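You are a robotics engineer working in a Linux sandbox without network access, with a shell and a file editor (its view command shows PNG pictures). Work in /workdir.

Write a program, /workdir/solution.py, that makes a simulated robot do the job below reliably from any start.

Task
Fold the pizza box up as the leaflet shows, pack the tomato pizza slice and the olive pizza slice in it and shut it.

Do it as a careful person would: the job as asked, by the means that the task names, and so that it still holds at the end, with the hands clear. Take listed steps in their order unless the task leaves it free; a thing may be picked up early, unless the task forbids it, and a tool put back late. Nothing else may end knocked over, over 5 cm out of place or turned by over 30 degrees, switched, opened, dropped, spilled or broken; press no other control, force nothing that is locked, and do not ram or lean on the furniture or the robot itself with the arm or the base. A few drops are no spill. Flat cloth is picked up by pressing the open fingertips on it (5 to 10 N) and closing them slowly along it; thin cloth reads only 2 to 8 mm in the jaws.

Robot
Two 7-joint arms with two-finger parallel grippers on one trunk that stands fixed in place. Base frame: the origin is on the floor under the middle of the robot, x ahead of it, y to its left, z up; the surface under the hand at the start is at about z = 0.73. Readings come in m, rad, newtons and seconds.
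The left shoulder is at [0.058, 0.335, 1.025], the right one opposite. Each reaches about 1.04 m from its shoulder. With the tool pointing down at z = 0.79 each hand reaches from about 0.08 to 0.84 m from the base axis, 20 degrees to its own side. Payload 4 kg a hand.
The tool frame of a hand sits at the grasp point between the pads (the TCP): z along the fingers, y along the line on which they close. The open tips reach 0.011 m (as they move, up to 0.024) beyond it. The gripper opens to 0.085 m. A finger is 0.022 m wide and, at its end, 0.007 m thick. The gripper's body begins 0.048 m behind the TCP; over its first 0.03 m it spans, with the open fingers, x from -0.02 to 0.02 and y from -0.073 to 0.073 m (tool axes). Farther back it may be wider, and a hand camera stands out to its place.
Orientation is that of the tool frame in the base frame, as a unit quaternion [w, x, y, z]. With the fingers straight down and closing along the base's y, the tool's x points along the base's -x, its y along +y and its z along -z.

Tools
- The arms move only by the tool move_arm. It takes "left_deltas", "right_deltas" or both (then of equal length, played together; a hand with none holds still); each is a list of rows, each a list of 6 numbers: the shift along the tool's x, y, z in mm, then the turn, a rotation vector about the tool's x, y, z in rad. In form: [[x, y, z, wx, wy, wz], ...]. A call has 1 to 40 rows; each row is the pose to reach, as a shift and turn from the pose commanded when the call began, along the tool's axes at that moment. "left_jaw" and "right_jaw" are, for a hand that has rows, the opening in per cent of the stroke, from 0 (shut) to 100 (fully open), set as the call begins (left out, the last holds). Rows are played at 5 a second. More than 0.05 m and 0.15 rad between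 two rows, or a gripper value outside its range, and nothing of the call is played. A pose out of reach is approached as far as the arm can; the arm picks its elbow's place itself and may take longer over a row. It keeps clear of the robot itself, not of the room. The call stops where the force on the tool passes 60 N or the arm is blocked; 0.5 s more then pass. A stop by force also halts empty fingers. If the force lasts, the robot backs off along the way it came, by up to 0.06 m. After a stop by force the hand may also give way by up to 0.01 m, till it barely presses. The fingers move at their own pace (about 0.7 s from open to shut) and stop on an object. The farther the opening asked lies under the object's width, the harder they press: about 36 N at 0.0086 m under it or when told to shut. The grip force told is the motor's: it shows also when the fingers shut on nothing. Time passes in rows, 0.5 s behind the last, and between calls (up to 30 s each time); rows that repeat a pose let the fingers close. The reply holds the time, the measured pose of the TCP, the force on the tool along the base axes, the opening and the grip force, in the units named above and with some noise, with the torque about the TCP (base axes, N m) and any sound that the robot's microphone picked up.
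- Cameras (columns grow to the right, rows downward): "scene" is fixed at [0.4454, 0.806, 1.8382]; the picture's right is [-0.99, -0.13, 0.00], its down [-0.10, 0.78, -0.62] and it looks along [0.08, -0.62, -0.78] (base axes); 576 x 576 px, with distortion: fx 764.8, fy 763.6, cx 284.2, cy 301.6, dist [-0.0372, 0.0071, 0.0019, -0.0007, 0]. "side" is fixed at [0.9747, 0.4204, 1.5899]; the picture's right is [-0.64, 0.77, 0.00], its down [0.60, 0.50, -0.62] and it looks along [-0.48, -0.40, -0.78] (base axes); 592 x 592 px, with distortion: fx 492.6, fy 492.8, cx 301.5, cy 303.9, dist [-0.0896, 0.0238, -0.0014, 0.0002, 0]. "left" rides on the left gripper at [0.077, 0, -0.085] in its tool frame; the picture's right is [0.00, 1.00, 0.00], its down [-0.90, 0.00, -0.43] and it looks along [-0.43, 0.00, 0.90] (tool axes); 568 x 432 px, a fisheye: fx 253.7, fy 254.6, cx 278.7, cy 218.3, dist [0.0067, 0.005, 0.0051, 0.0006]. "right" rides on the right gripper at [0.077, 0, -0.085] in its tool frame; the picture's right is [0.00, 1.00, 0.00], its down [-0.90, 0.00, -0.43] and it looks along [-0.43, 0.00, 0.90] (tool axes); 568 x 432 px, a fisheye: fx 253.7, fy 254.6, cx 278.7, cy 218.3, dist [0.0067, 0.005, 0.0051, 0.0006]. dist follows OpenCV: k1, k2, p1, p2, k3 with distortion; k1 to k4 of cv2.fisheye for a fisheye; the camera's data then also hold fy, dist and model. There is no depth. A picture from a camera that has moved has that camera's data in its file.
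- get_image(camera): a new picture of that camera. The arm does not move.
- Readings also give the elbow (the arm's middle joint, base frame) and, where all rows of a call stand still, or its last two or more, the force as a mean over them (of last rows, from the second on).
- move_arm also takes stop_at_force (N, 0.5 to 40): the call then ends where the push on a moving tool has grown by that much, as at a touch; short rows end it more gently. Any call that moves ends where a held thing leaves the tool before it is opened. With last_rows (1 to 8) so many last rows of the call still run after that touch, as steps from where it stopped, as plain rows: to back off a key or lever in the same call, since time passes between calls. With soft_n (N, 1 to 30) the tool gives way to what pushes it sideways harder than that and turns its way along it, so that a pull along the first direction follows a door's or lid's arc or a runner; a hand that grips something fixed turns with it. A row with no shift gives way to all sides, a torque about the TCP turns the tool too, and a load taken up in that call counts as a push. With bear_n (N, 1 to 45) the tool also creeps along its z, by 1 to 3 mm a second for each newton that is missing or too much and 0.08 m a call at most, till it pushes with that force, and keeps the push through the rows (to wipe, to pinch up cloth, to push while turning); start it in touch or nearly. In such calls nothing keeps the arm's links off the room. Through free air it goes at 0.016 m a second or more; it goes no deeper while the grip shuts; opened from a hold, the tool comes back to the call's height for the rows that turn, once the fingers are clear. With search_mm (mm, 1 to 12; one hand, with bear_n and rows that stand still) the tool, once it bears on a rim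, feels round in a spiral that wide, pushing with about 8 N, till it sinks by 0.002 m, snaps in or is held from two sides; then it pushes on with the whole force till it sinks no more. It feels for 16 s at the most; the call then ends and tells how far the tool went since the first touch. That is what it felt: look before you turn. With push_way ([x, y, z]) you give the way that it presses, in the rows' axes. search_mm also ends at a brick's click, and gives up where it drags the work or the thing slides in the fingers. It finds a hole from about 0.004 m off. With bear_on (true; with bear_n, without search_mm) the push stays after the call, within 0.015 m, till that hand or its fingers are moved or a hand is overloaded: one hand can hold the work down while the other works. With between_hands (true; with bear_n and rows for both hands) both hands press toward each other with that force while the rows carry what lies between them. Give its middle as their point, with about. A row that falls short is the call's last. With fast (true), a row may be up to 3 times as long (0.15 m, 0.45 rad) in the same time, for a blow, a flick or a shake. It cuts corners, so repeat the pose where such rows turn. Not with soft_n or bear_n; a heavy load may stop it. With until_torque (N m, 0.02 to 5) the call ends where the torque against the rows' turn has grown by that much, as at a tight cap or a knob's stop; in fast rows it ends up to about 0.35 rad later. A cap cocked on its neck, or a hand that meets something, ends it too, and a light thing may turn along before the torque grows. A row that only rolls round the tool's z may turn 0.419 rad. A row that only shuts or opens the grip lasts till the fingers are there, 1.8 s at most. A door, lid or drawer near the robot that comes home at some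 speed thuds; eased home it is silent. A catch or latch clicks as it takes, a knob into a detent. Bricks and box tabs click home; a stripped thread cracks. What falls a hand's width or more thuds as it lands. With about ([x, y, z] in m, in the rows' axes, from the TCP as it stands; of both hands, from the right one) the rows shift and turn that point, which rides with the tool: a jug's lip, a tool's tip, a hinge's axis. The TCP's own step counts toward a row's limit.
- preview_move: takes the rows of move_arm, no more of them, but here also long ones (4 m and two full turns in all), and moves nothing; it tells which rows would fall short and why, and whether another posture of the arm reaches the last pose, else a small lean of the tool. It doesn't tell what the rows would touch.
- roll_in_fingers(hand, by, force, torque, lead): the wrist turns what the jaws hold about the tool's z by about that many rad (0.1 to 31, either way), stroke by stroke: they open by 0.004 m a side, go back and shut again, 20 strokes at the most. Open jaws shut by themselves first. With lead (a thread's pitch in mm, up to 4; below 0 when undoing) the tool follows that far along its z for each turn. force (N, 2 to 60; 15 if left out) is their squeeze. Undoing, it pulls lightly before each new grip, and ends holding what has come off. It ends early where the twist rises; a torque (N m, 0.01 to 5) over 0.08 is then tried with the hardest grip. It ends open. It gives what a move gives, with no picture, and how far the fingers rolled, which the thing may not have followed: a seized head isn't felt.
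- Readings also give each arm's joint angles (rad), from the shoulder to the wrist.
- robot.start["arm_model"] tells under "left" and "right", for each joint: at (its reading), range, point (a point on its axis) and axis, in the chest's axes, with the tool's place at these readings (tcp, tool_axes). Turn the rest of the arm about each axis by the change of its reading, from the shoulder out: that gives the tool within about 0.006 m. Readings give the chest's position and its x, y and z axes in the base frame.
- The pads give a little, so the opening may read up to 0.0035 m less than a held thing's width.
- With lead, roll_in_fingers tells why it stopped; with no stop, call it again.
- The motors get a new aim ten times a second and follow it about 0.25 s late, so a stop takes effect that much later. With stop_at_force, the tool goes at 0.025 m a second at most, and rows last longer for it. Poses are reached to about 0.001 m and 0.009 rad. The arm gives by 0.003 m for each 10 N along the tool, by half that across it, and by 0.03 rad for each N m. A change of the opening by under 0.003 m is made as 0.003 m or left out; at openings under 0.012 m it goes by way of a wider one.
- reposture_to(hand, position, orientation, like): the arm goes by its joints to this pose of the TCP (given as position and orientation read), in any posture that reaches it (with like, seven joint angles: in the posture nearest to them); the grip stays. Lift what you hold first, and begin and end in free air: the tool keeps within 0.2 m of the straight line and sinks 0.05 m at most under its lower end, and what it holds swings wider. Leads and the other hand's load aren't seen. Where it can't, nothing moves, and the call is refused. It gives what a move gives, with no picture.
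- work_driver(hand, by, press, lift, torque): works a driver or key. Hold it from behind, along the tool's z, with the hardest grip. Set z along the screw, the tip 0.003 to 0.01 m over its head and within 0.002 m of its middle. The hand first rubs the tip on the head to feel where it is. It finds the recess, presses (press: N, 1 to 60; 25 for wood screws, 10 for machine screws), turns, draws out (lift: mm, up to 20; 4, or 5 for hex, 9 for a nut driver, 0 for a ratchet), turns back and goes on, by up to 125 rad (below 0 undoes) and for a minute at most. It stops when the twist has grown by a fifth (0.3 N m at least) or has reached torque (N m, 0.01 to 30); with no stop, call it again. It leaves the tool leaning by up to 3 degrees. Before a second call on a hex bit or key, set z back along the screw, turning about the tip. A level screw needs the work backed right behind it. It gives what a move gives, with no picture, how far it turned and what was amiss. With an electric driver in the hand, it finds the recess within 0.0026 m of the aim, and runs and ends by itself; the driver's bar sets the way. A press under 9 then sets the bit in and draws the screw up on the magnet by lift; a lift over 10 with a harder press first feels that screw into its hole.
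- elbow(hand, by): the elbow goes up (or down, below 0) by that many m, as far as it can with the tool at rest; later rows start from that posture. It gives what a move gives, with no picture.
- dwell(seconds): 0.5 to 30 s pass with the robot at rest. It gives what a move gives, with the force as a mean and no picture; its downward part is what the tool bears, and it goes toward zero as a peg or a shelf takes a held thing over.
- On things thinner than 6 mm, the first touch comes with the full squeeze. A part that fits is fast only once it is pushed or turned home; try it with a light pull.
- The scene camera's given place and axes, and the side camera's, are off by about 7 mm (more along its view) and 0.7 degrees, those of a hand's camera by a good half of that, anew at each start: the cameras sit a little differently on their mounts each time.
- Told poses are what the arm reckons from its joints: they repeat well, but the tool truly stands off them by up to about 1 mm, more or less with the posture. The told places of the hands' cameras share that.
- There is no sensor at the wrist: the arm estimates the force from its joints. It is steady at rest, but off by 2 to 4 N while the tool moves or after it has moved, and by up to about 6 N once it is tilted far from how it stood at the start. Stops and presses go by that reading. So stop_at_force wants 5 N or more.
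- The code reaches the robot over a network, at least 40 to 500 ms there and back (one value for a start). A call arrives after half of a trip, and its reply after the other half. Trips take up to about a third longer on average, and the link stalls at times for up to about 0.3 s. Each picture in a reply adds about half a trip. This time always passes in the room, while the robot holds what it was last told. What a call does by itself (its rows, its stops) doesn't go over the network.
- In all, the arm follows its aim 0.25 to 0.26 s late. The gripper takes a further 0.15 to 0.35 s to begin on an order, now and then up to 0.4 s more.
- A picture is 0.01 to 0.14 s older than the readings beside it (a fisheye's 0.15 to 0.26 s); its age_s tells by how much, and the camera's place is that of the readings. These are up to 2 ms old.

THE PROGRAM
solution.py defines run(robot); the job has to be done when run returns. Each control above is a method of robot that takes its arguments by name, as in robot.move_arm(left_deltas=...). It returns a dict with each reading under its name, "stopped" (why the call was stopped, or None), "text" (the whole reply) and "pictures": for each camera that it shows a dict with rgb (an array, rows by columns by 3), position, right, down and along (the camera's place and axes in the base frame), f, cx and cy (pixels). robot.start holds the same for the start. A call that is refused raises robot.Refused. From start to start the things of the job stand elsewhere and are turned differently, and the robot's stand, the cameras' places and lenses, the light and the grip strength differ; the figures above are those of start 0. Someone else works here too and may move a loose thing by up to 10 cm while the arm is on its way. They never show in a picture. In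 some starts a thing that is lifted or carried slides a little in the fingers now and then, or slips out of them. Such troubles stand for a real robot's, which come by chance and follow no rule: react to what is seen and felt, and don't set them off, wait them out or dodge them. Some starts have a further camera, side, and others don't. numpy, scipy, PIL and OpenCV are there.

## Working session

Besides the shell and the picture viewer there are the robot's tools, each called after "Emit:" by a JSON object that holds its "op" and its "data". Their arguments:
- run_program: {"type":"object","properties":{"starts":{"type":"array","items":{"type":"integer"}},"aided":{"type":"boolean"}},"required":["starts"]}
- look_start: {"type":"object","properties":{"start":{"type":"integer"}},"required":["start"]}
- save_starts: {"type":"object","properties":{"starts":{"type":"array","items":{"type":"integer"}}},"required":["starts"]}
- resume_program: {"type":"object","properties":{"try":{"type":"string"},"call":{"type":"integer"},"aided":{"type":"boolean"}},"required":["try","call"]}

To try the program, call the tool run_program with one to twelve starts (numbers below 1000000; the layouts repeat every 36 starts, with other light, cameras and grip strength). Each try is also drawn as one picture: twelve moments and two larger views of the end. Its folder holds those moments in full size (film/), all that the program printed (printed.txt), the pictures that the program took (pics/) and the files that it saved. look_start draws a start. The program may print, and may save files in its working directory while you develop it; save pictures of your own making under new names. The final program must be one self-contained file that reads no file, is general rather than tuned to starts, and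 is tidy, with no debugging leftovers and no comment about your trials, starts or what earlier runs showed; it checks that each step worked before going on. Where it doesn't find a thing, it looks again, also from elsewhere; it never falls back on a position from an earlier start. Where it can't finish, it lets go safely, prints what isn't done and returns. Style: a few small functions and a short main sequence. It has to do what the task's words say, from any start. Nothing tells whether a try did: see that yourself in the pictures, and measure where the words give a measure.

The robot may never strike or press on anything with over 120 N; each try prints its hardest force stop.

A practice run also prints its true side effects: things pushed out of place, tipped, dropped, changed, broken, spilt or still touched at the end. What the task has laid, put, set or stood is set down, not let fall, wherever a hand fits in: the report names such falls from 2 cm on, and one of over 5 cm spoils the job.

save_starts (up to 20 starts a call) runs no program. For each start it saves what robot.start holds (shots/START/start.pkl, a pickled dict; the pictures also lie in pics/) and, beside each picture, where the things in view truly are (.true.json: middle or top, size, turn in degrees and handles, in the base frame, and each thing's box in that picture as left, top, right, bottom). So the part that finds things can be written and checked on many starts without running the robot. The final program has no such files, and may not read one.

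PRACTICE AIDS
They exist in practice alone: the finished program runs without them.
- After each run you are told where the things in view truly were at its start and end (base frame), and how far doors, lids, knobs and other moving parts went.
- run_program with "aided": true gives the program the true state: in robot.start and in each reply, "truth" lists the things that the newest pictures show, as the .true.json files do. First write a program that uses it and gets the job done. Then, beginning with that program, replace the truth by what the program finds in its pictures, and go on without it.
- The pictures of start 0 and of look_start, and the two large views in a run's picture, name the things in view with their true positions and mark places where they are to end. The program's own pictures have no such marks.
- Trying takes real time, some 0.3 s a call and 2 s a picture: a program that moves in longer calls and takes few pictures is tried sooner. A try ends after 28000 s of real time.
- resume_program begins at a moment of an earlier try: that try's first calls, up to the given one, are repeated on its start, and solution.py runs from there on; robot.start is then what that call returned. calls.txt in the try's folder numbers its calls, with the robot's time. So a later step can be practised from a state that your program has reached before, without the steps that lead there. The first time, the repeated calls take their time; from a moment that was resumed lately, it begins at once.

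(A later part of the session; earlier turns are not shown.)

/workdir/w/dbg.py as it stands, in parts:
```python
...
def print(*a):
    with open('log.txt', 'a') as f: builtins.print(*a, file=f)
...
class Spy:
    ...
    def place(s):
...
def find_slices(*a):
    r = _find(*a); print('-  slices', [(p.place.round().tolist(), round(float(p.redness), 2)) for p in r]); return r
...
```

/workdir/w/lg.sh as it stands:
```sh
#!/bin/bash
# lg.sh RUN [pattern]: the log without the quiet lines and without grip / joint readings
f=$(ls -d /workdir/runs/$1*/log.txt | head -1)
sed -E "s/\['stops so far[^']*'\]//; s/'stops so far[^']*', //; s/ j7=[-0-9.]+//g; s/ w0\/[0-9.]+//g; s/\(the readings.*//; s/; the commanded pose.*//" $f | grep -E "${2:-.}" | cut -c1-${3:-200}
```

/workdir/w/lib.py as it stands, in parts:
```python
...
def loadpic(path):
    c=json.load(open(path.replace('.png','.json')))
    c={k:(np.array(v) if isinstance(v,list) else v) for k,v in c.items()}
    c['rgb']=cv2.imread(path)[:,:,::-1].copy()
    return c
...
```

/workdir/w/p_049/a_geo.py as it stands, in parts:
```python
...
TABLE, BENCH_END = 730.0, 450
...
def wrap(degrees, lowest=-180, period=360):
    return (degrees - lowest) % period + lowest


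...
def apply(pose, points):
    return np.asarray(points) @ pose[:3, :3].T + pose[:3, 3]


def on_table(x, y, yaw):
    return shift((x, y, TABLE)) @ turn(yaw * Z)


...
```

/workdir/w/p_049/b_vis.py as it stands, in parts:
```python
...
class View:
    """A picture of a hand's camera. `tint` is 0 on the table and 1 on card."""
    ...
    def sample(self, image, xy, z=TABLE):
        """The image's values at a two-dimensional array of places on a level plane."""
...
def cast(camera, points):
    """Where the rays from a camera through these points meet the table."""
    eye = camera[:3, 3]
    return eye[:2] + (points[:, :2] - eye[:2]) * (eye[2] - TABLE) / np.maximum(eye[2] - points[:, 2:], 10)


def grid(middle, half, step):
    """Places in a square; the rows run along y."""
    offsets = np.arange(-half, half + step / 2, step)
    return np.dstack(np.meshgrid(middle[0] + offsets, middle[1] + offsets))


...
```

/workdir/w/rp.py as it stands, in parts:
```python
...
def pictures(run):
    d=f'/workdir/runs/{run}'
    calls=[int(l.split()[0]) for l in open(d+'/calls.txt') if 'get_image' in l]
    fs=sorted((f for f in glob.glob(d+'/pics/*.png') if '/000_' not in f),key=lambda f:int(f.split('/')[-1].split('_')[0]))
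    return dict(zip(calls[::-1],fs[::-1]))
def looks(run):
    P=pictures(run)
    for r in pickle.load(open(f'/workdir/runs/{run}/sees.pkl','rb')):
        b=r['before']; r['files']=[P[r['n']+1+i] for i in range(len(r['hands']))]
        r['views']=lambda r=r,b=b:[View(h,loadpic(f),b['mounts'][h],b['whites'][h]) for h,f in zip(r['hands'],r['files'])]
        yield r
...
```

Emit:
{"op": "run_program", "data": {"starts": [55,64,39,40], "aided": true}}

```text
start 55: the program ran to its end; ended at 833 s after 343 calls; force stops 0; side effects: none; picture: runs/052_start55/film.png
truly, at the start (base frame, m): pizza box middle [0.417, -0.125, 0.731], turned 165.0 degrees; tomato pizza slice middle [0.478, 0.149, 0.751], turned -53.0 degrees; pizza box inside top [0.417, -0.126, 0.732], turned 165.0 degrees; olive pizza slice middle [0.412, 0.095, 0.752], turned -48.0 degrees; bottle pump middle [0.501, 0.47, 0.796], turned 0.0 degrees; serving board middle [0.445, 0.122, 0.737], turned -141.0 degrees; pizza box back wall middle [0.386, -0.242, 0.731], turned to 0.0 degrees (shut 90.0, open 0.0); pizza box left side middle [0.53, -0.156, 0.731], turned to -0.0 degrees (shut 90.0, open 0.0); pizza box left back ear middle [0.498, -0.271, 0.731], turned to 0.0 degrees (shut 90.0, open 0.0); palm brush middle [0.58, 0.475, 0.774], turned 90.0 degrees; pizza box leaflet middle [0.692, -0.134, 0.863], turned -86.0 degrees; pizza box right side middle [0.304, -0.094, 0.731], turned to 0.0 degrees (shut 90.0, open 0.0); pizza box right back ear middle [0.273, -0.21, 0.731], turned to 0.0 degrees (shut 90.0, open 0.0); pizza box inner wall middle [0.463, 0.046, 0.731], turned to 0.0 degrees (shut 90.0, open 0.0); pizza box front wall middle [0.449, -0.009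, 0.731], turned to -0.1 degrees (shut 90.0, open 0.0); pizza box wall top middle [0.456, 0.019, 0.731], turned to 0.0 degrees (shut 90.0, open 0.0)
truly, at the end (base frame, m): pizza box middle [0.312, -0.112, 0.731], turned 180.0 degrees; tomato pizza slice middle [0.316, -0.169, 0.74], turned 1.0 degrees; pizza box inside top [0.312, -0.113, 0.732], turned 180.0 degrees; olive pizza slice middle [0.317, -0.093, 0.74], turned -1.0 degrees; pizza box lid flap middle [0.312, -0.227, 0.96], turned to 65.8 degrees (shut 90.0, open 0.0); pizza box lid middle [0.312, -0.245, 0.86], turned to 42.5 degrees (shut 90.0, open 0.0); pizza box right lid wing middle [0.226, -0.224, 0.864], turned to 93.5 degrees (shut 90.0, open 0.0); pizza box left lid wing middle [0.399, -0.224, 0.864], turned to 93.1 degrees (shut 90.0, open 0.0); pizza box wall top middle [0.313, -0.02, 0.783], turned to 93.6 degrees (shut 90.0, open 0.0); pizza box inner wall middle [0.313, -0.022, 0.757], turned to 85.6 degrees (shut 90.0, open 0.0); pizza box front wall middle [0.313, -0.017, 0.757], turned to 89.5 degrees (shut 90.0, open 0.0); pizza box right front ear middle [0.251, -0.02, 0.757], turned to 89.6 degrees (shut 90.0, open 0.0); pizza box left front ear middle [0.375, -0.02, 0.757], turned to 89.6 degrees (shut 90.0, open 0.0); pizza box right side middle [0.221, -0.112, 0.757], turned to 89.5 degrees (shut 90.0, open 0.0); pizza box back wall middle [0.312, -0.225, 0.75], turned to 46.2 degrees (shut 90.0, open 0.0); pizza box right back ear middle [0.249, -0.206, 0.757], turned to 87.1 degrees (shut 90.0, open 0.0)
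truly, parts that move: pizza box back wall turns from 90 (shut) to 0 (open) degrees: 0 at the start, -2.5 to 90.6 on the way, 46.2 at the end; pizza box left side turns from 90 (shut) to 0 (open) degrees: -0 at the start, -0 to 149.8 on the way, 89.5 at the end; pizza box left back ear turns from 90 (shut) to 0 (open) degrees: 0 at the start, -27.7 to 153.1 on the way, 87.1 at the end; pizza box right side turns from 90 (shut) to 0 (open) degrees: 0 at the start, 0 to 149 on the way, 89.5 at the end; pizza box right back ear turns from 90 (shut) to 0 (open) degrees: 0 at the start, -27.7 to 146 on the way, 87.1 at the end; pizza box inner wall turns from 90 (shut) to 0 (open) degrees: 0 at the start, -0.1 to 105.5 on the way, 85.6 at the end; pizza box front wall turns from 90 (shut) to 0 (open) degrees: -0.1 at the start, -0.1 to 90.5 on the way, 89.5 at the end; pizza box wall top turns from 90 (shut) to 0 (open) degrees: 0 at the start, 0 to 102.7 on the way, 93.6 at the end

start 64: the program ran to its end; ended at 194 s after 95 calls; force stops 0; side effects: none; picture: runs/052_start64/film.png
truly, at the start (base frame, m): pizza box middle [0.401, -0.299, 0.731], turned -173.0 degrees; tomato pizza slice middle [0.401, 0.097, 0.75], turned 55.0 degrees; pizza box inside top [0.401, -0.3, 0.732], turned -173.0 degrees; olive pizza slice middle [0.473, 0.05, 0.75], turned 60.0 degrees; pizza box left back ear middle [0.532, -0.403, 0.731], turned to 0.0 degrees (shut 90.0, open 0.0); pizza box back wall middle [0.416, -0.418, 0.731], turned to -0.0 degrees (shut 90.0, open 0.0); pizza box left side middle [0.517, -0.284, 0.731], turned to 0.0 degrees (shut 90.0, open 0.0); pizza box leaflet middle [0.724, -0.328, 0.863], turned -103.0 degrees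; serving board middle [0.437, 0.073, 0.736], turned -33.0 degrees; pizza box left lid wing middle [0.539, -0.524, 0.731], turned to 0.0 degrees (shut 90.0, open 0.0); pizza box lid middle [0.431, -0.534, 0.731], turned to 0.0 degrees (shut 90.0, open 0.0); pizza box inner wall middle [0.378, -0.123, 0.731], turned to -0.0 degrees (shut 90.0, open 0.0); pizza box right back ear middle [0.3, -0.433, 0.731], turned to 0.0 degrees (shut 90.0, open 0.0); pizza box wall top middle [0.382, -0.151, 0.731], turned to -0.0 degrees (shut 90.0, open 0.0); pizza box right side middle [0.285, -0.314, 0.731], turned to 0.0 degrees (shut 90.0, open 0.0); pizza box left front ear middle [0.501, -0.163, 0.731], turned to -0.0 degrees (shut 90.0, open 0.0)
truly, at the end (base frame, m): pizza box middle [0.556, -0.343, 0.733], turned 144.0 degrees; tomato pizza slice middle [0.401, 0.097, 0.75], turned 55.0 degrees; pizza box inside top [0.555, -0.344, 0.734], turned 144.0 degrees; olive pizza slice middle [0.473, 0.05, 0.75], turned 60.0 degrees; pizza box right back ear middle [0.423, -0.391, 0.76], turned to 25.7 degrees (shut 90.0, open 0.0); pizza box lid middle [0.416, -0.535, 0.731], turned to 3.2 degrees (shut 90.0, open 0.0); pizza box back wall middle [0.485, -0.441, 0.732], turned to -3.6 degrees (shut 90.0, open 0.0); pizza box left lid wing middle [0.501, -0.602, 0.731], turned to 1.2 degrees (shut 90.0, open 0.0); pizza box left back ear middle [0.566, -0.498, 0.759], turned to -12.6 degrees (shut 90.0, open 0.0); pizza box right lid wing middle [0.326, -0.474, 0.731], turned to 0.5 degrees (shut 90.0, open 0.0); pizza box right side middle [0.482, -0.289, 0.759], turned to 88.6 degrees (shut 90.0, open 0.0); pizza box lid flap middle [0.349, -0.626, 0.731], turned to 0.7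 degrees (shut 90.0, open 0.0); pizza box left side middle [0.632, -0.398, 0.759], turned to 83.6 degrees (shut 90.0, open 0.0); pizza box right front ear middle [0.562, -0.228, 0.759], turned to 81.4 degrees (shut 90.0, open 0.0); pizza box left front ear middle [0.665, -0.304, 0.761], turned to 81.9 degrees (shut 90.0, open 0.0); pizza box front wall middle [0.627, -0.246, 0.732], turned to -1.0 degrees (shut 90.0, open 0.0)
truly, parts that move: pizza box left back ear turns from 90 (shut) to 0 (open) degrees: 0 at the start, -27.7 to 0.1 on the way, -12.6 at the end; pizza box back wall turns from 90 (shut) to 0 (open) degrees: -0 at the start, -3.6 to 0.6 on the way, -3.6 at the end; pizza box left side turns from 90 (shut) to 0 (open) degrees: 0 at the start, 0 to 149.4 on the way, 83.6 at the end; pizza box left lid wing turns from 90 (shut) to 0 (open) degrees: 0 at the start, 0 to 1.2 on the way, 1.2 at the end; pizza box lid turns from 90 (shut) to 0 (open) degrees: 0 at the start, -0.3 to 4.8 on the way, 3.2 at the end; pizza box inner wall turns from 90 (shut) to 0 (open) degrees: -0 at the start, -0 to -0 on the way, -0 at the end; pizza box right back ear turns from 90 (shut) to 0 (open) degrees: 0 at the start, -25.9 to 35.5 on the way, 25.7 at the end; pizza box wall top turns from 90 (shut) to 0 (open) degrees: -0 at the start, -0 to 0.9 on the way, 0.9 at the end

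start 39: the program ran to its end; ended at 742 s after 332 calls; force stops 0; side effects: none; picture: runs/052_start39/film.png
truly, at the start (base frame, m): pizza box middle [0.426, 0.0, 0.731], turned -153.0 degrees; tomato pizza slice middle [0.434, 0.372, 0.75], turned 14.0 degrees; pizza box inside top [0.427, -0.001, 0.732], turned -153.0 degrees; olive pizza slice middle [0.458, 0.289, 0.75], turned 19.0 degrees; bottle pump middle [0.551, 0.62, 0.796], turned 0.0 degrees; serving board middle [0.446, 0.33, 0.736], turned -74.0 degrees; pizza box right side middle [0.322, -0.054, 0.731], turned to 0.0 degrees (shut 90.0, open 0.0); pizza box front wall middle [0.371, 0.107, 0.731], turned to -0.0 degrees (shut 90.0, open 0.0); pizza box right front ear middle [0.267, 0.054, 0.731], turned to -0.0 degrees (shut 90.0, open 0.0); pizza box wall top middle [0.358, 0.132, 0.731], turned to -0.0 degrees (shut 90.0, open 0.0); pizza box back wall middle [0.482, -0.107, 0.731], turned to -0.0 degrees (shut 90.0, open 0.0); pizza box right back ear middle [0.378, -0.161, 0.731], turned to 0.0 degrees (shut 90.0, open 0.0); pizza box left side middle [0.53, 0.054, 0.731], turned to 0.0 degrees (shut 90.0, open 0.0); pizza box inner wall middle [0.345, 0.157, 0.731], turned to -0.0 degrees (shut 90.0, open 0.0); pizza box left front ear middle [0.474, 0.161, 0.731], turned to -0.0 degrees (shut 90.0, open 0.0); palm brush middle [0.63, 0.625, 0.774], turned 90.0 degrees
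truly, at the end (base frame, m): pizza box middle [0.342, -0.018, 0.731], turned 179.0 degrees; tomato pizza slice middle [0.343, -0.064, 0.74], turned -1.0 degrees; pizza box inside top [0.342, -0.019, 0.732], turned 179.0 degrees; olive pizza slice middle [0.458, 0.289, 0.75], turned 19.0 degrees; pizza box lid flap middle [0.344, 0.06, 0.879], turned to 26.4 degrees (shut 90.0, open 0.0); pizza box lid middle [0.341, -0.039, 0.83], turned to 64.1 degrees (shut 90.0, open 0.0); pizza box right lid wing middle [0.255, -0.023, 0.814], turned to 91.7 degrees (shut 90.0, open 0.0); pizza box wall top middle [0.344, 0.075, 0.783], turned to 91.3 degrees (shut 90.0, open 0.0); pizza box left lid wing middle [0.428, -0.027, 0.814], turned to 93.0 degrees (shut 90.0, open 0.0); pizza box inner wall middle [0.344, 0.072, 0.757], turned to 87.9 degrees (shut 90.0, open 0.0); pizza box front wall middle [0.344, 0.077, 0.757], turned to 89.5 degrees (shut 90.0, open 0.0); pizza box right front ear middle [0.282, 0.076, 0.757], turned to 89.6 degrees (shut 90.0, open 0.0); pizza box left front ear middle [0.406, 0.073, 0.757], turned to 89.6 degrees (shut 90.0, open 0.0); pizza box back wall middle [0.339, -0.115, 0.757], turned to 84.7 degrees (shut 90.0, open 0.0); pizza box right back ear middle [0.276, -0.109, 0.757], turned to 89.3 degrees (shut 90.0, open 0.0); pizza box right side middle [0.251, -0.015, 0.757], turned to 89.3 degrees (shut 90.0, open 0.0)
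truly, parts that move: pizza box right side turns from 90 (shut) to 0 (open) degrees: 0 at the start, 0 to 147.3 on the way, 89.3 at the end; pizza box front wall turns from 90 (shut) to 0 (open) degrees: -0 at the start, -0.1 to 90.5 on the way, 89.5 at the end; pizza box right front ear turns from 90 (shut) to 0 (open) degrees: -0 at the start, -23.2 to 152.7 on the way, 89.6 at the end; pizza box wall top turns from 90 (shut) to 0 (open) degrees: -0 at the start, -0 to 102.8 on the way, 91.3 at the end; pizza box back wall turns from 90 (shut) to 0 (open) degrees: -0 at the start, -4.4 to 90.5 on the way, 84.7 at the end; pizza box right back ear turns from 90 (shut) to 0 (open) degrees: 0 at the start, -23.1 to 150.2 on the way, 89.3 at the end; pizza box left side turns from 90 (shut) to 0 (open) degrees: 0 at the start, 0 to 149.5 on the way, 89.3 at the end; pizza box inner wall turns from 90 (shut) to 0 (open) degrees: -0 at the start, -0 to 105.5 on the way, 87.9 at the end

start 40: the program ran to its end; ended at 828 s after 337 calls; force stops 0; side effects: none; picture: runs/052_start40/film.png
truly, at the start (base frame, m): pizza box middle [0.367, -0.083, 0.731], turned 180.0 degrees; tomato pizza slice middle [0.317, 0.289, 0.75], turned 62.0 degrees; pizza box inside top [0.367, -0.084, 0.732], turned 180.0 degrees; olive pizza slice middle [0.394, 0.251, 0.75], turned 67.0 degrees; bottle pump middle [0.501, 0.57, 0.796], turned 0.0 degrees; pizza box front wall middle [0.368, 0.038, 0.731], turned to -0.0 degrees (shut 90.0, open 0.0); palm brush middle [0.58, 0.575, 0.774], turned 90.0 degrees; pizza box wall top middle [0.368, 0.066, 0.731], turned to -0.0 degrees (shut 90.0, open 0.0); pizza box left side middle [0.484, -0.084,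 0.731], turned to 0.0 degrees (shut 90.0, open 0.0); pizza box right side middle [0.25, -0.082, 0.731], turned to 0.0 degrees (shut 90.0, open 0.0); serving board middle [0.355, 0.27, 0.736], turned -26.0 degrees; pizza box left front ear middle [0.485, 0.038, 0.731], turned to -0.0 degrees (shut 90.0, open 0.0); pizza box inner wall middle [0.369, 0.094, 0.731], turned to -0.0 degrees (shut 90.0, open 0.0); pizza box right front ear middle [0.252, 0.039, 0.731], turned to -0.0 degrees (shut 90.0, open 0.0); pizza box back wall middle [0.366, -0.204, 0.731], turned to -0.0 degrees (shut 90.0, open 0.0); pizza box left back ear middle [0.483, -0.204, 0.731], turned to 0.0 degrees (shut 90.0, open 0.0)
truly, at the end (base frame, m): pizza box middle [0.312, -0.01, 0.731], turned -180.0 degrees; tomato pizza slice middle [0.315, -0.063, 0.74], turned 179.0 degrees; pizza box inside top [0.312, -0.011, 0.732], turned -180.0 degrees; olive pizza slice middle [0.312, 0.012, 0.74], turned -180.0 degrees; pizza box lid flap middle [0.311, 0.068, 0.878], turned to 33.8 degrees (shut 90.0, open 0.0); pizza box lid middle [0.312, -0.032, 0.831], turned to 63.7 degrees (shut 90.0, open 0.0); pizza box right lid wing middle [0.226, -0.018, 0.815], turned to 93.9 degrees (shut 90.0, open 0.0); pizza box wall top middle [0.311, 0.083, 0.783], turned to 92.6 degrees (shut 90.0, open 0.0); pizza box left lid wing middle [0.398, -0.017, 0.815], turned to 94.3 degrees (shut 90.0, open 0.0); pizza box front wall middle [0.311, 0.085, 0.757], turned to 89.5 degrees (shut 90.0, open 0.0); pizza box inner wall middle [0.311, 0.08, 0.757], turned to 86.6 degrees (shut 90.0, open 0.0); pizza box right front ear middle [0.249, 0.082, 0.757], turned to 89.6 degrees (shut 90.0, open 0.0); pizza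 box left front ear middle [0.373, 0.083, 0.757], turned to 89.6 degrees (shut 90.0, open 0.0); pizza box back wall middle [0.312, -0.107, 0.757], turned to 84.7 degrees (shut 90.0, open 0.0); pizza box right side middle [0.22, -0.01, 0.757], turned to 89.4 degrees (shut 90.0, open 0.0); pizza box right back ear middle [0.249, -0.103, 0.757], turned to 89.3 degrees (shut 90.0, open 0.0)
truly, parts that move: pizza box front wall turns from 90 (shut) to 0 (open) degrees: -0 at the start, -0.1 to 90.5 on the way, 89.5 at the end; pizza box wall top turns from 90 (shut) to 0 (open) degrees: -0 at the start, -0 to 102.6 on the way, 92.6 at the end; pizza box left side turns from 90 (shut) to 0 (open) degrees: 0 at the start, 0 to 150.8 on the way, 89.4 at the end; pizza box right side turns from 90 (shut) to 0 (open) degrees: 0 at the start, 0 to 149.6 on the way, 89.4 at the end; pizza box left front ear turns from 90 (shut) to 0 (open) degrees: -0 at the start, -30.9 to 153.1 on the way, 89.6 at the end; pizza box inner wall turns from 90 (shut) to 0 (open) degrees: -0 at the start, -0 to 104.8 on the way, 86.6 at the end; pizza box right front ear turns from 90 (shut) to 0 (open) degrees: -0 at the start, -27.7 to 152.7 on the way, 89.6 at the end; pizza box back wall turns from 90 (shut) to 0 (open) degrees: -0 at the start, -3.8 to 90.5 on the way, 84.7 at the end
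```

```bash
cd /workdir; for s in 55 39 40; do echo == $s; w/lg.sh 052_start$s . 150 | sed -E 's/ (tomato|olive)\[[^]]*\]?//g' | awk '/STEP shutting/{p=1} p' | grep -v "look\.\(lift\|travel\)" | head -22; done
```

```text
== 55
#STEP shutting the lid call 316 t726
 317 t732 lift_lid.travel r F[-3, 0, 1]  
 318 t735 lift_lid.travel l F[-2, 0, 1] w36/0.0  
 319 t737 shut.lift_lid l F[-1, -2, 2] w36/0.1 flap=76 box[310, -115, 731, 180, 0] 
 320 t740 lift_lid.pinch l F[0, 0, 5] w2/28.7 flap=114 box[310, -126, 731, 180, 0] 
 321 t744 shut.lift_lid l F[-1, 0, 1] w2/28.5 bwall=19 lid=40 flap=70 box[309, -127, 736, 179, 3]
 322 t747 shut.lift_lid r F[-2, -2, 0] bwall=25 lid=28 flap=76 nbear=84 box[310, -115, 738, 179, 4]
 323 t750 lift_lid.grip l F[-2, 0, 0] w50/0.1 bwall=33 flap=66 box[310, -115, 731, 179, 0]
 324 t752 shut.lift_lid l F[0, -1, 0] w50/0.1  
 325 t756 shut.travel l F[0, -1, 2] lid=24 
 326 t758 shut l F[1, 2, 1] bwall=39 nbear=86 box[310, -125, 731, 180, 0] 
 327 t766 shut r F[-2, 0, 2] bwall=90 lid=70 
 328 t768 shut l F[-1, 1, 1]  
 329 t771 shut l F[-1, 1, 3] bwall=86 lid=76 flap=92 box[310, -129, 731, 180, 0] 
 330 t773 shut l F[1, 5, 1] r F[-1, -15, 26] bwall=91 
 331 t774 shut l F[2, 0, 1] box[311, -122, 731, 180, 0] 
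!332 t776 shut r F[-2, 0, 1] flap=66 box[312, -112, 731, 180, 0] ["stopped in row 4 (right h
 333 t787 shut.wait l F[1, 0, 4]  
 334 t789 shut.lift r F[-1, 1, 1] bwall=88 lid=69 
*338 see lr [ 314.2 -137.   179.5] err [  1.9 -24.9  -0.2] 207 bwall 79/46 lid 9/42 
 339 t829 wait l F[-1, -1, 0]  
*343 see lr [ 314.6 -118.9  179.4] err [ 2.4 -6.9 -0.4] 240 bwall 52/46 lid 37/42 
== 39
#STEP shutting the lid call 305 t640
 306 t645 lift_lid.travel r F[0, 1, 2]  
 307 t648 lift_lid.travel l F[-4, 17, 7] w34/0.1  
 308 t650 shut.lift_lid l F[0, 0, 0] w36/0.0 flap=71 
 309 t653 lift_lid.pinch l F[0, 1, 0] w2/35.2 flap=100 box[342, -19, 731, 179, 0] 
 310 t658 shut.lift_lid l F[1, 0, 0] w2/35.5 bwall=22 lid=27 flap=78 box[342, 0, 740, 179, 6] 
 311 t660 shut.lift_lid r F[0, 1, 1] bwall=26 lid=23 fbear=84 
 312 t662 lift_lid.grip l F[0, 1, 0] w50/0.0 lid=14 flap=66 box[344, 44, 731, 179, 0] 
 313 t663 shut.lift_lid l F[-1, 0, 0] w50/0.0  
 314 t666 shut.travel l F[-2, -1, 1]  
 315 t669 shut l F[0, 2, 1] bwall=44 lid=17 nbear=87 fbear=87 box[343, -16, 731, 179, 0] 
 316 t676 shut r F[-1, -1, 1] bwall=90 lid=68 
 317 t678 shut l F[0, 2, 2]  
 318 t681 shut l F[1, 2, 3] bwall=86 lid=76 flap=88 box[342, -21, 731, 179, 0] 
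 319 t682 shut l F[2, 1, 2] r F[1, 0, 2] bwall=90 lid=79 flap=78 
 320 t684 shut l F[0, 1, 1] flap=66 
 321 t688 shut r F[-2, -2, 8] lid=89 flap=0 box[342, -18, 731, 179, 0] 
 322 t699 shut.wait l F[1, 1, 1]  
 323 t701 shut.lift r F[-2, 2, 0] bwall=86 lid=74 flap=26 
-327 see lr [343.  -17.6 178.5] err [ 1.  -0.1 -0.1] 591 bwall 86/85 lid 64/64 flap 63/26 
 328 t740 wait l F[1, 0, 0]  
-332 see lr [343.4 -18.2 178.5] err [ 1.4 -0.7 -0.1] 517 bwall 86/85 lid 63/64 flap 63/26 
== 40
#STEP shutting the lid call 310 t720
 311 t724 lift_lid.travel r F[0, 1, 1]  
 312 t727 lift_lid.travel l F[-4, 18, 7] w34/0.0  
 313 t730 shut.lift_lid l F[-1, -1, 1] w36/0.6 flap=69 
 314 t733 lift_lid.pinch l F[0, 0, 0] w2/23.3 flap=100 
 315 t737 shut.lift_lid l F[1, 0, 0] w2/23.6 bwall=24 lid=35 flap=71 box[311, -19, 735, 180, 2]
 316 t740 shut.lift_lid r F[0, -3, -1] bwall=41 lid=13 flap=77 nbear=86 fbear=86 box[311, -13, 733, 180, 1]
 317 t742 lift_lid.grip l F[1, 1, 0] w50/0.1 flap=64 
 318 t744 shut.lift_lid l F[0, 0, 0] w50/0.1 lid=16 
 319 t748 shut.travel l F[1, 0, -1]  
 320 t750 shut l F[0, 0, -1] lid=19 
 321 t758 shut r F[-1, 0, 0] bwall=90 lid=70 
 322 t760 shut l F[0, 0, -1]  
 323 t763 shut l F[1, 0, 1] bwall=86 lid=76 flap=90 box[310, -19, 731, 180, 0] 
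 324 t765 shut l F[1, 3, 2] r F[-2, -13, 23] bwall=90 
 325 t767 shut l F[0, -1, 0] flap=84 box[312, -12, 731, 180, 0] 
!326 t770 shut r F[-1, 0, 4] lid=89 flap=6 ["stopped in row 10 (right hand): the force on the tool changed by as much as w
 327 t781 shut.wait l F[0, -1, -1]  
 328 t783 shut.lift r F[-1, 1, -2] lid=83 flap=34 
-332 see lr [312.1 -11.6 180.8] err [ 0.3 -2.   0.5] 442 bwall 86/85 lid 62/64 flap 62/34 
 333 t824 wait l F[1, -1, 1]  
-337 see lr [312.1 -11.3 180.6] err [ 0.3 -1.7  0.4] 415 bwall 86/85 lid 63/64 flap 62/34 
```

```bash
cd /workdir; for s in 55 39 40 64; do echo == $s; w/lg.sh 052_start$s '^[^ -]|nbear=|lock_front.(bear|grip)|raise_front.(go|wait)' 150 | sed -E 's/ (tomato|olive)\[[^]]*\]?//g' | awk '/STEP near back/{p=1} /STEP the near back/{p=1} /STEP the back wall/{p=0} p' ; done; w/lg.sh 052_start39 . 170 | awk '/STEP packing/{p=1} /STEP shutting/{p=0} p' | grep -E "slices|^!|tomato|olive" | grep -v slices_seen
```

```text
== 55
#STEP the near back ear call 84 t194
 90 t211 fold_ear.sweep l F[2, -3, 1] nbear=146 
 91 t213 fold_ear.sweep l F[-1, -2, 1] nbear=81 
#STEP the far back ear call 97 t222
#STEP the front wall call 110 t251
 121 t280 raise_front.go l F[-1, -3, 8] fwall=90 wtop=101 nfear=92 ffear=92 
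 122 t289 raise_front.wait l F[0, -3, 8]  
 123 t293 raise_front.go l F[0, -2, -1] fwall=51 wtop=60 iwall=6 nfear=87 ffear=88 
#STEP the inner wall call 127 t298
 144 t339 lock_front.bear r F[-4, -4, 46] wtop=86 iwall=95 
!145 t342 lock_front.grip l F[-1, -3, 2] w8/0.1 wtop=98 iwall=82 box[359, -252, 734, 179, 2] ['heard: click, click']
 149 t351 lock_front.grip l F[-1, -3, 2] w85/0.1  
== 39
#STEP the near back ear call 80 t168
 86 t185 fold_ear.sweep l F[2, 0, 1] nbear=150 
 87 t187 fold_ear.sweep l F[3, 1, 0] nbear=84 
#STEP the far back ear call 93 t195
#STEP the front wall call 106 t220
 117 t244 raise_front.go l F[0, -2, 7] fwall=90 wtop=101 nfear=92 ffear=92 
 118 t253 raise_front.wait l F[0, -2, 6]  
 119 t257 raise_front.go l F[0, -1, 0] fwall=51 wtop=60 iwall=8 nfear=86 ffear=87 
#STEP the inner wall call 123 t262
!140 t296 lock_front.bear r F[-8, -10, 44] wtop=88 iwall=92 ['heard: click, click']
 141 t300 lock_front.grip l F[-1, 3, 1] w9/1.2 wtop=98 iwall=82 bwall=-4 box[401, -54, 739, 179, 5] 
 145 t307 lock_front.grip l F[0, -1, 1] w85/0.1  
== 40
#STEP the near back ear call 77 t179
 83 t197 fold_ear.sweep l F[-1, 2, 1] nbear=149 
 84 t199 fold_ear.sweep l F[-1, 1, 0] nbear=82 
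#STEP the far back ear call 90 t208
#STEP the front wall call 103 t236
 114 t264 raise_front.go l F[0, -1, 6] fwall=90 wtop=101 nfear=91 ffear=92 
 115 t273 raise_front.wait l F[0, -1, 5]  
 116 t278 raise_front.go l F[0, 0, 0] fwall=51 wtop=60 iwall=10 nfear=87 ffear=88 
#STEP the inner wall call 120 t283
!137 t324 lock_front.bear r F[-7, -9, 45] wtop=90 iwall=90 ['heard: click, click']
 138 t328 lock_front.grip l F[-1, 4, 2] w8/2.6 wtop=98 iwall=82 bwall=-4 box[354, -103, 738, 178, 4] 
 142 t336 lock_front.grip l F[-1, 1, 1] w85/0.0  
== 64
#STEP the near back ear call 75 t156
 81 t171 fold_ear.sweep l F[1, 0, 1] bwall=-4 lid=3 nside=89 nbear=26 box[470, -307, 732, 165, 1] 
 82 t173 fold_ear.sweep l F[-13, 6, 1] fwall=-3 bwall=1 lid=0 nside=92 nbear=36 box[504, -319, 732, 156, 1] 
 83 t175 fold_ear.sweep l F[2, 1, 0] fwall=-0 bwall=-4 lid=3 nside=89 nbear=25 box[509, -319, 733, 154, 1] 
!94 t192 fold_ear.sweep l F[-14, 10, 0] fwall=-12 nside=93 box[549, -342, 741, 145, 4] ['left hand out of reach, approached as far as the arm can: row
the near back ear: the left hand cannot reach
!95 t194 look.lift l F[2, 1, -1] r F[-1, 2, 0] fwall=-1 nside=89 box[556, -343, 733, 144, 0] ['left hand out of reach, approached as far as the arm ca
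Not done: the left hand cannot reach
#END call 95 t194 {'fwall': -1, 'wtop': 1, 'iwall': 0, 'bwall': -4, 'lid': 3, 'flap': 1, 'nside': 89, 'nwing': 0, 'nbear': 26, 'nfear': 81, 'fside': 8
#STEP packing the slices call 283 t604
-  slices []
-  slices [([435.0, 372.0, 14.0], 1.4), ([458.0, 288.0, 18.0], 1.25)]
-  slices [([436.0, 372.0, 14.0], 1.46), ([459.0, 287.0, 18.0], 1.29)]
!295 t621 pack.pick l F[0, 0, 0] w70/0.6  ["stopped in row 9 (left hand): the force on the tool changed by as much as was asked
 298 t626 pick.lift l F[0, -2, -2] w48/1.9 tomato[434, 371, 809, 14, 0] 
 299 t631 put.travel l F[0, 0, 0] w48/1.6 tomato[344, -67, 803, 359, 0] 
 300 t635 pack.put l F[2, 0, -1] w48/2.0 tomato[344, -67, 740, 359, 0] 
-  slices [([345.0, -65.0, -1.0], 1.52), ([288.0, -16.0, 89.0], 1.29)]
```

```bash
cd /workdir; w/lg.sh 052_start64 . 170 | awk '/STEP the near front/{p=1} p' | grep -v "look\.\(lift\|travel\)" | head -32; ls runs/052_start64/film | head -20; w/lg.sh 052_start55 . 150 | awk '/STEP the near back/{p=1} /STEP the far back/{p=0} p'
```

```text
#STEP the near front ear call 53 t119
 54 t121 hold.travel l F[1, 0, 1] r F[1, -1, 0]  
 56 t123 fold_ear.hold r F[1, 1, 2]  
 57 t125 hold.bear r F[-4, 0, 30]  
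 58 t126 fold_ear.sweep l F[2, 0, 1]  
 59 t133 fold_ear.sweep l F[1, 1, 1] nside=84 nfear=151 
 60 t134 fold_ear.sweep l F[1, -1, 1] nfear=83 
-64 see lr [ 400.6 -307.6  180.2] err [-0.2 -1.  -0.1] 380 nfear 86/83 
#STEP the far front ear call 64 t137
 65 t140 hold.travel l F[0, -1, 1] r F[-1, 0, 0]  
 67 t142 fold_ear.hold r F[1, 1, 1]  
 68 t143 hold.bear r F[-2, 1, 29]  
 69 t145 fold_ear.sweep l F[2, 1, 0]  
 70 t151 fold_ear.sweep l F[0, 2, 0] fside=84 ffear=150 
 71 t153 fold_ear.sweep l F[2, 1, 0] ffear=82 
-75 see lr [ 400.6 -308.   180.3] err [-0.2 -1.4 -0.1] 399 ffear 90/82 
#STEP the near back ear call 75 t156
 76 t159 hold.travel l F[1, 0, 0] r F[0, 0, 1]  
 78 t161 fold_ear.hold r F[1, 2, 1]  
 79 t162 hold.bear r F[-5, 2, 29]  
 80 t165 fold_ear.sweep l F[0, 0, -1]  
 81 t171 fold_ear.sweep l F[1, 0, 1] bwall=-4 lid=3 nside=89 nbear=26 box[470, -307, 732, 165, 1] 
 82 t173 fold_ear.sweep l F[-13, 6, 1] fwall=-3 bwall=1 lid=0 nside=92 nbear=36 box[504, -319, 732, 156, 1] 
 83 t175 fold_ear.sweep l F[2, 1, 0] fwall=-0 bwall=-4 lid=3 nside=89 nbear=25 box[509, -319, 733, 154, 1] 
 84 t178 fold_ear.sweep l F[1, 1, -1]  
-88 see lr [ 505.4 -319.8  153.6] err [ 0.7 -1.5 -0.2] 359 nbear 25/25 
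 89 t184 hold.travel l F[1, 1, -2] r F[1, 0, 2]  
 91 t185 fold_ear.hold r F[0, 0, 1]  
 92 t187 hold.bear r F[-4, 3, 30]  
 93 t189 fold_ear.sweep l F[1, 0, 1]  
!94 t192 fold_ear.sweep l F[-14, 10, 0] fwall=-12 nside=93 box[549, -342, 741, 145, 4] ['left hand out of reach, approached as far as the arm can: row 11 (row 11: joint 4
the near back ear: the left hand cannot reach
00_0s.png
01_16s.png
02_34s.png
03_45s.png
04_67s.png
05_81s.png
06_98s.png
07_119s.png
08_134s.png
09_151s.png
10_181s.png
11_194s.png
#STEP the near back ear call 84 t194
 85 t198 hold.travel l F[1, 0, 1] r F[-1, 1, 2]  
 87 t201 fold_ear.hold r F[-1, 1, 1]  
 88 t203 hold.bear r F[-2, 1, 29]  
 89 t205 fold_ear.sweep l F[0, -1, 2]  
 90 t211 fold_ear.sweep l F[2, -3, 1] nbear=146 
 91 t213 fold_ear.sweep l F[-1, -2, 1] nbear=81 
 92 t216 fold_ear.sweep l F[-2, 0, 1]  
 93 t219 fold_ear.sweep l F[2, -1, 0] nside=89 
 94 t220 look.lift l F[0, -1, 1] r F[-2, 0, -1]  
 95 t222 look.travel l F[0, -3, 1] r F[-1, 0, 0]  
-97 see lr [ 357.7 -251.6  178.7] err [ 0.7 -0.5 -0.1] 400 nbear 80/81 
```

```bash
cd /workdir; python3 - <<'EOF'
import sys; sys.path.insert(0,'w')
from rp import *
r=[r for r in looks('052_start64') if r['n']==86][0]
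vs=r['views'](); out=[]
c=apply(on_table(*r['truth']),(80,120,0))
for v in vs:
    pl=grid(c,90,0.4); im=np.nan_to_num(v.sample(v.rgb,pl)); im=np.clip(im*230/np.percentile(im,98),0,255).astype(np.uint8)[::-1,:,::-1]; out.append(im)
f=cv2.imread('runs/052_start64/film/10_181s.png'); print(f.shape)
out.append(cv2.resize(f,(int(f.shape[1]*451/f.shape[0]),451)))
cv2.imwrite('w/a.png',np.hstack(out))
EOF
```

```text
(400, 640, 3)
```

View /workdir/w/a.png

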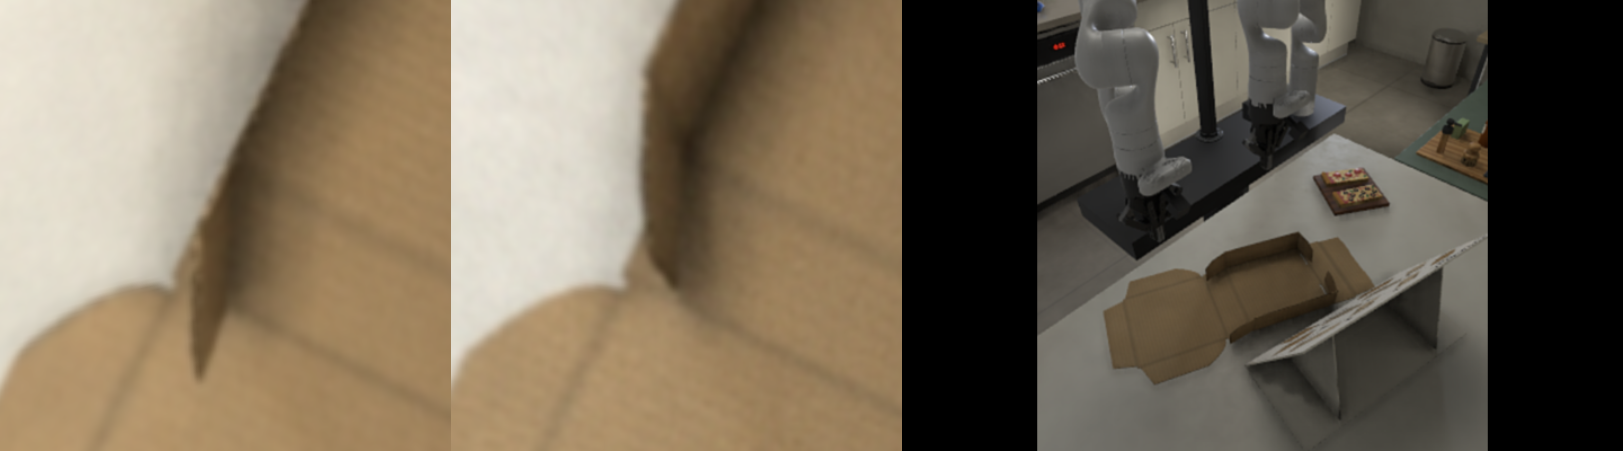

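```bash
cd /workdir; cat > w/sl.py <<'EOF'
"""sl.py runs...: replay the slice pictures of the packing step"""
import sys,re; sys.path.insert(0,'/workdir/w')
from rp import *
def shots(run):
    P=pictures(run); T={}; on=False; n=0; st=None
    for l in open(f'/workdir/runs/{run}/log.txt'):
        for k,v in re.findall(r'(tomato|olive|box)\[([^\]]*)\]',l): T[k]=np.array(eval(v),float)
        if l.startswith('#STEP'):
            on='packing' in l
            if on: st=pickle.load(open(f'/workdir/runs/{run}/state_%s.pkl'%re.search(r'call (\d+)',l)[1],'rb'))
        m=re.match(r'[ !](\d+) t',l)
        if m: n=int(m[1])
        if on and l.startswith('-  slices'):
            yield n+1,View('left',loadpic(P[n+1]),st['mounts']['left'],st['whites']['left']),dict(T),st
if __name__=='__main__':
    _bm=best_match; S=[]
    def best_match(e,pl,t):
        r=_bm(e,pl,t)
        if pl[0,1,0]-pl[0,0,0]==3: S.append(r[0])
        return r
    for run in sys.argv[1:]:
        for n,v,T,st in shots(run):
            S.clear(); c=v.camera; mid=cast(c,(c[:3,3]+c[:3,2]*50)[None])[0]
            f=find_slices(v,mid,230); o=[]
            for p,s in zip(f,S):
                k=min(('tomato','olive'),key=lambda k:np.linalg.norm(T[k][:2]-p.place[:2])); e=p.place[:2]-T[k][:2]
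                o.append(f"{k[0]} e{e.round().astype(int).tolist()} {wrap(p.place[2]-T[k][3],-90,180):.0f}d s{s:.2f} r{p.redness:.2f}")
            print(run,n,'h%.0f'%(c[2,3]-730),o,np.round(S[len(f):],2).tolist())
EOF
python3 w/sl.py 049_start63 049_start39 052_start55 052_start39 052_start40
```

```text
049_start63 304 h307 [] []
049_start63 307 h306 [] []
049_start63 310 h227 [] []
049_start63 323 h306 [] []
049_start63 326 h307 [] []
049_start63 329 h227 [] []
049_start63 343 h307 [] []
049_start39 299 h298 [] []
049_start39 302 h302 [] []
049_start39 305 h218 [] []
049_start39 318 h297 [] []
049_start39 321 h298 [] []
049_start39 324 h217 [] []
049_start39 337 h299 [] []
052_start55 278 h300 [] []
052_start55 281 h299 [] []
052_start55 284 h218 [] []
052_start55 297 h301 [] []
052_start55 300 h301 [] []
052_start55 303 h220 [] []
052_start55 316 h300 [] []
052_start39 286 h298 [] []
052_start39 289 h299 [] []
052_start39 292 h218 [] []
052_start39 305 h297 [] []
052_start40 249 h298 [] []
052_start40 252 h298 [] []
052_start40 255 h217 [] []
052_start40 272 h298 [] []
052_start40 275 h298 [] []
052_start40 278 h218 [] []
052_start40 291 h298 [] []
052_start40 294 h299 [] []
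052_start40 297 h218 [] []
052_start40 310 h298 [] []
```

```bash
cd /workdir; sed -i 's/^    for run in sys.argv\[1:\]:/    import rp; rp.best_match=best_match\n    for run in sys.argv[1:]:/' w/sl.py; python3 w/sl.py 049_start63 049_start39 052_start55 052_start39 052_start40 | sed 's/_start//'
```

```text
04963 304 h307 ['t e[-1, -2] 7d s0.23 r1.45'] [0.1599999964237213]
04963 307 h306 ['t e[-1, -3] 1d s0.50 r1.37', 'o e[15, -1] 0d s0.28 r1.15'] []
04963 310 h227 ['t e[-1, -2] 0d s0.64 r1.40', 'o e[0, -1] -1d s0.46 r1.18'] []
04963 323 h306 ['t e[-4, 1] -1d s0.42 r1.43'] [0.1899999976158142]
04963 326 h307 ['o e[17, 0] 0d s0.29 r1.15'] [0.10000000149011612]
04963 329 h227 ['o e[4, -1] -1d s0.42 r1.17'] [0.10999999940395355]
04963 343 h307 ['t e[2, 1] 2d s0.42 r1.45', 'o e[-1, -3] 0d s0.32 r1.17'] []
04939 299 h298 [] [0.18000000715255737, 0.18000000715255737]
04939 302 h302 ['t e[1, 1] -0d s0.56 r1.41', 'o e[0, 0] -1d s0.49 r1.24'] []
04939 305 h218 ['t e[1, 0] -0d s0.60 r1.45', 'o e[0, -1] 0d s0.58 r1.29'] []
04939 318 h297 ['t e[0, 2] 0d s0.48 r1.51'] [0.18000000715255737]
04939 321 h298 ['o e[1, 0] -1d s0.52 r1.24'] [0.11999999731779099]
04939 324 h217 ['o e[1, 0] 0d s0.53 r1.22'] [0.10999999940395355]
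04939 337 h299 ['t e[0, 1] 0d s0.48 r1.52', 'o e[2, 0] 0d s0.35 r1.20'] []
05255 278 h300 ['o e[2, 3] 0d s0.31 r1.29', 'o e[-89, -199] 48d s0.21 r1.22'] []
05255 281 h299 ['t e[2, 0] 0d s0.58 r1.53', 'o e[1, -1] 0d s0.51 r1.24'] []
05255 284 h218 ['t e[0, 1] 1d s0.62 r1.46', 'o e[-2, 0] 0d s0.53 r1.18'] []
05255 297 h301 ['t e[-1, 2] 0d s0.50 r1.53', 'o e[1, 3] 0d s0.30 r1.29'] []
05255 300 h301 ['o e[0, 0] 0d s0.50 r1.24'] [0.14000000059604645]
05255 303 h220 ['o e[-1, 1] 0d s0.49 r1.21'] [0.20000000298023224]
05255 316 h300 ['t e[0, 2] 0d s0.48 r1.54', 'o e[1, 0] 1d s0.38 r1.21'] []
05239 286 h298 ['o e[-141, -306] 72d s0.21 r1.23', 'o e[-146, -304] 62d s0.21 r1.23'] []
05239 289 h299 ['t e[1, 0] -0d s0.57 r1.41', 'o e[0, -1] 0d s0.48 r1.25'] []
05239 292 h218 ['t e[1, 0] -0d s0.61 r1.46', 'o e[0, -2] -1d s0.59 r1.30'] []
05239 305 h297 ['t e[0, 1] 1d s0.49 r1.53', 't e[-56, 52] -90d s0.21 r1.28'] []
05240 249 h298 [] [0.17000000178813934, 0.17000000178813934]
05240 252 h298 ['t e[-1, -1] 1d s0.54 r1.39', 'o e[-1, -1] -1d s0.46 r1.23'] []
05240 255 h217 ['t e[0, 0] 0d s0.63 r1.54', 'o e[0, -1] 0d s0.60 r1.32'] []
05240 272 h298 [] [0.1899999976158142, 0.1899999976158142]
05240 275 h298 ['t e[-1, -1] 1d s0.55 r1.39', 'o e[-1, -2] -1d s0.46 r1.23'] []
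05240 278 h218 ['t e[-1, 0] 1d s0.68 r1.54', 'o e[0, -1] 0d s0.60 r1.32'] []
05240 291 h298 ['t e[-1, 1] 0d s0.49 r1.55'] [0.18000000715255737]
05240 294 h299 ['o e[-1, -2] -1d s0.46 r1.23'] [0.10000000149011612]
05240 297 h218 ['o e[0, 0] 0d s0.60 r1.29'] [0.10000000149011612]
05240 310 h298 ['t e[0, 1] 0d s0.49 r1.55', 'o e[1, -2] 0d s0.40 r1.24'] []
```

```bash
cd /workdir; cat > w/x.py <<'EOF'
import sys; sys.path.insert(0,'w')
from sl import *
rows=[]
for run,ns in (('052_start39',(286,305)),('049_start63',(326,343)),('052_start55',(297,))):
    for n,v,T,st in shots(run):
        if n not in ns: continue
        c=v.camera; mid=cast(c,(c[:3,3]+c[:3,2]*50)[None])[0]+(40,0)
        pl=grid(mid,150,1); rgb=v.sample(v.rgb,pl,TABLE+22); im=np.nan_to_num(rgb); print(run,n,np.percentile(im,98),v.white)
        im=np.clip(im*230/np.percentile(im,98),0,255).astype(np.uint8)[:,:,::-1]
        p3=grid(mid,150,3); r3=v.sample(v.rgb,p3,TABLE+22); red=np.log(r3[...,0]/r3[...,1])
        sp=np.minimum(np.nan_to_num(abs(red-cv2.GaussianBlur(red,(5,5),2)))/0.07,1)
        sp=cv2.resize(np.uint8(sp*255),(301,301),interpolation=cv2.INTER_NEAREST)
        rows.append(np.vstack([im,np.dstack([sp]*3)]))
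cv2.imwrite('w/a.png',np.hstack(rows))
EOF
python3 w/x.py
```

```text
052_start39 286 135.20515 0.1300000000000004
052_start39 305 145.19604 0.1300000000000004
049_start63 326 150.6609 0.09000000000000034
049_start63 343 147.13036 0.09000000000000034
052_start55 297 153.95947 0.17000000000000043
```

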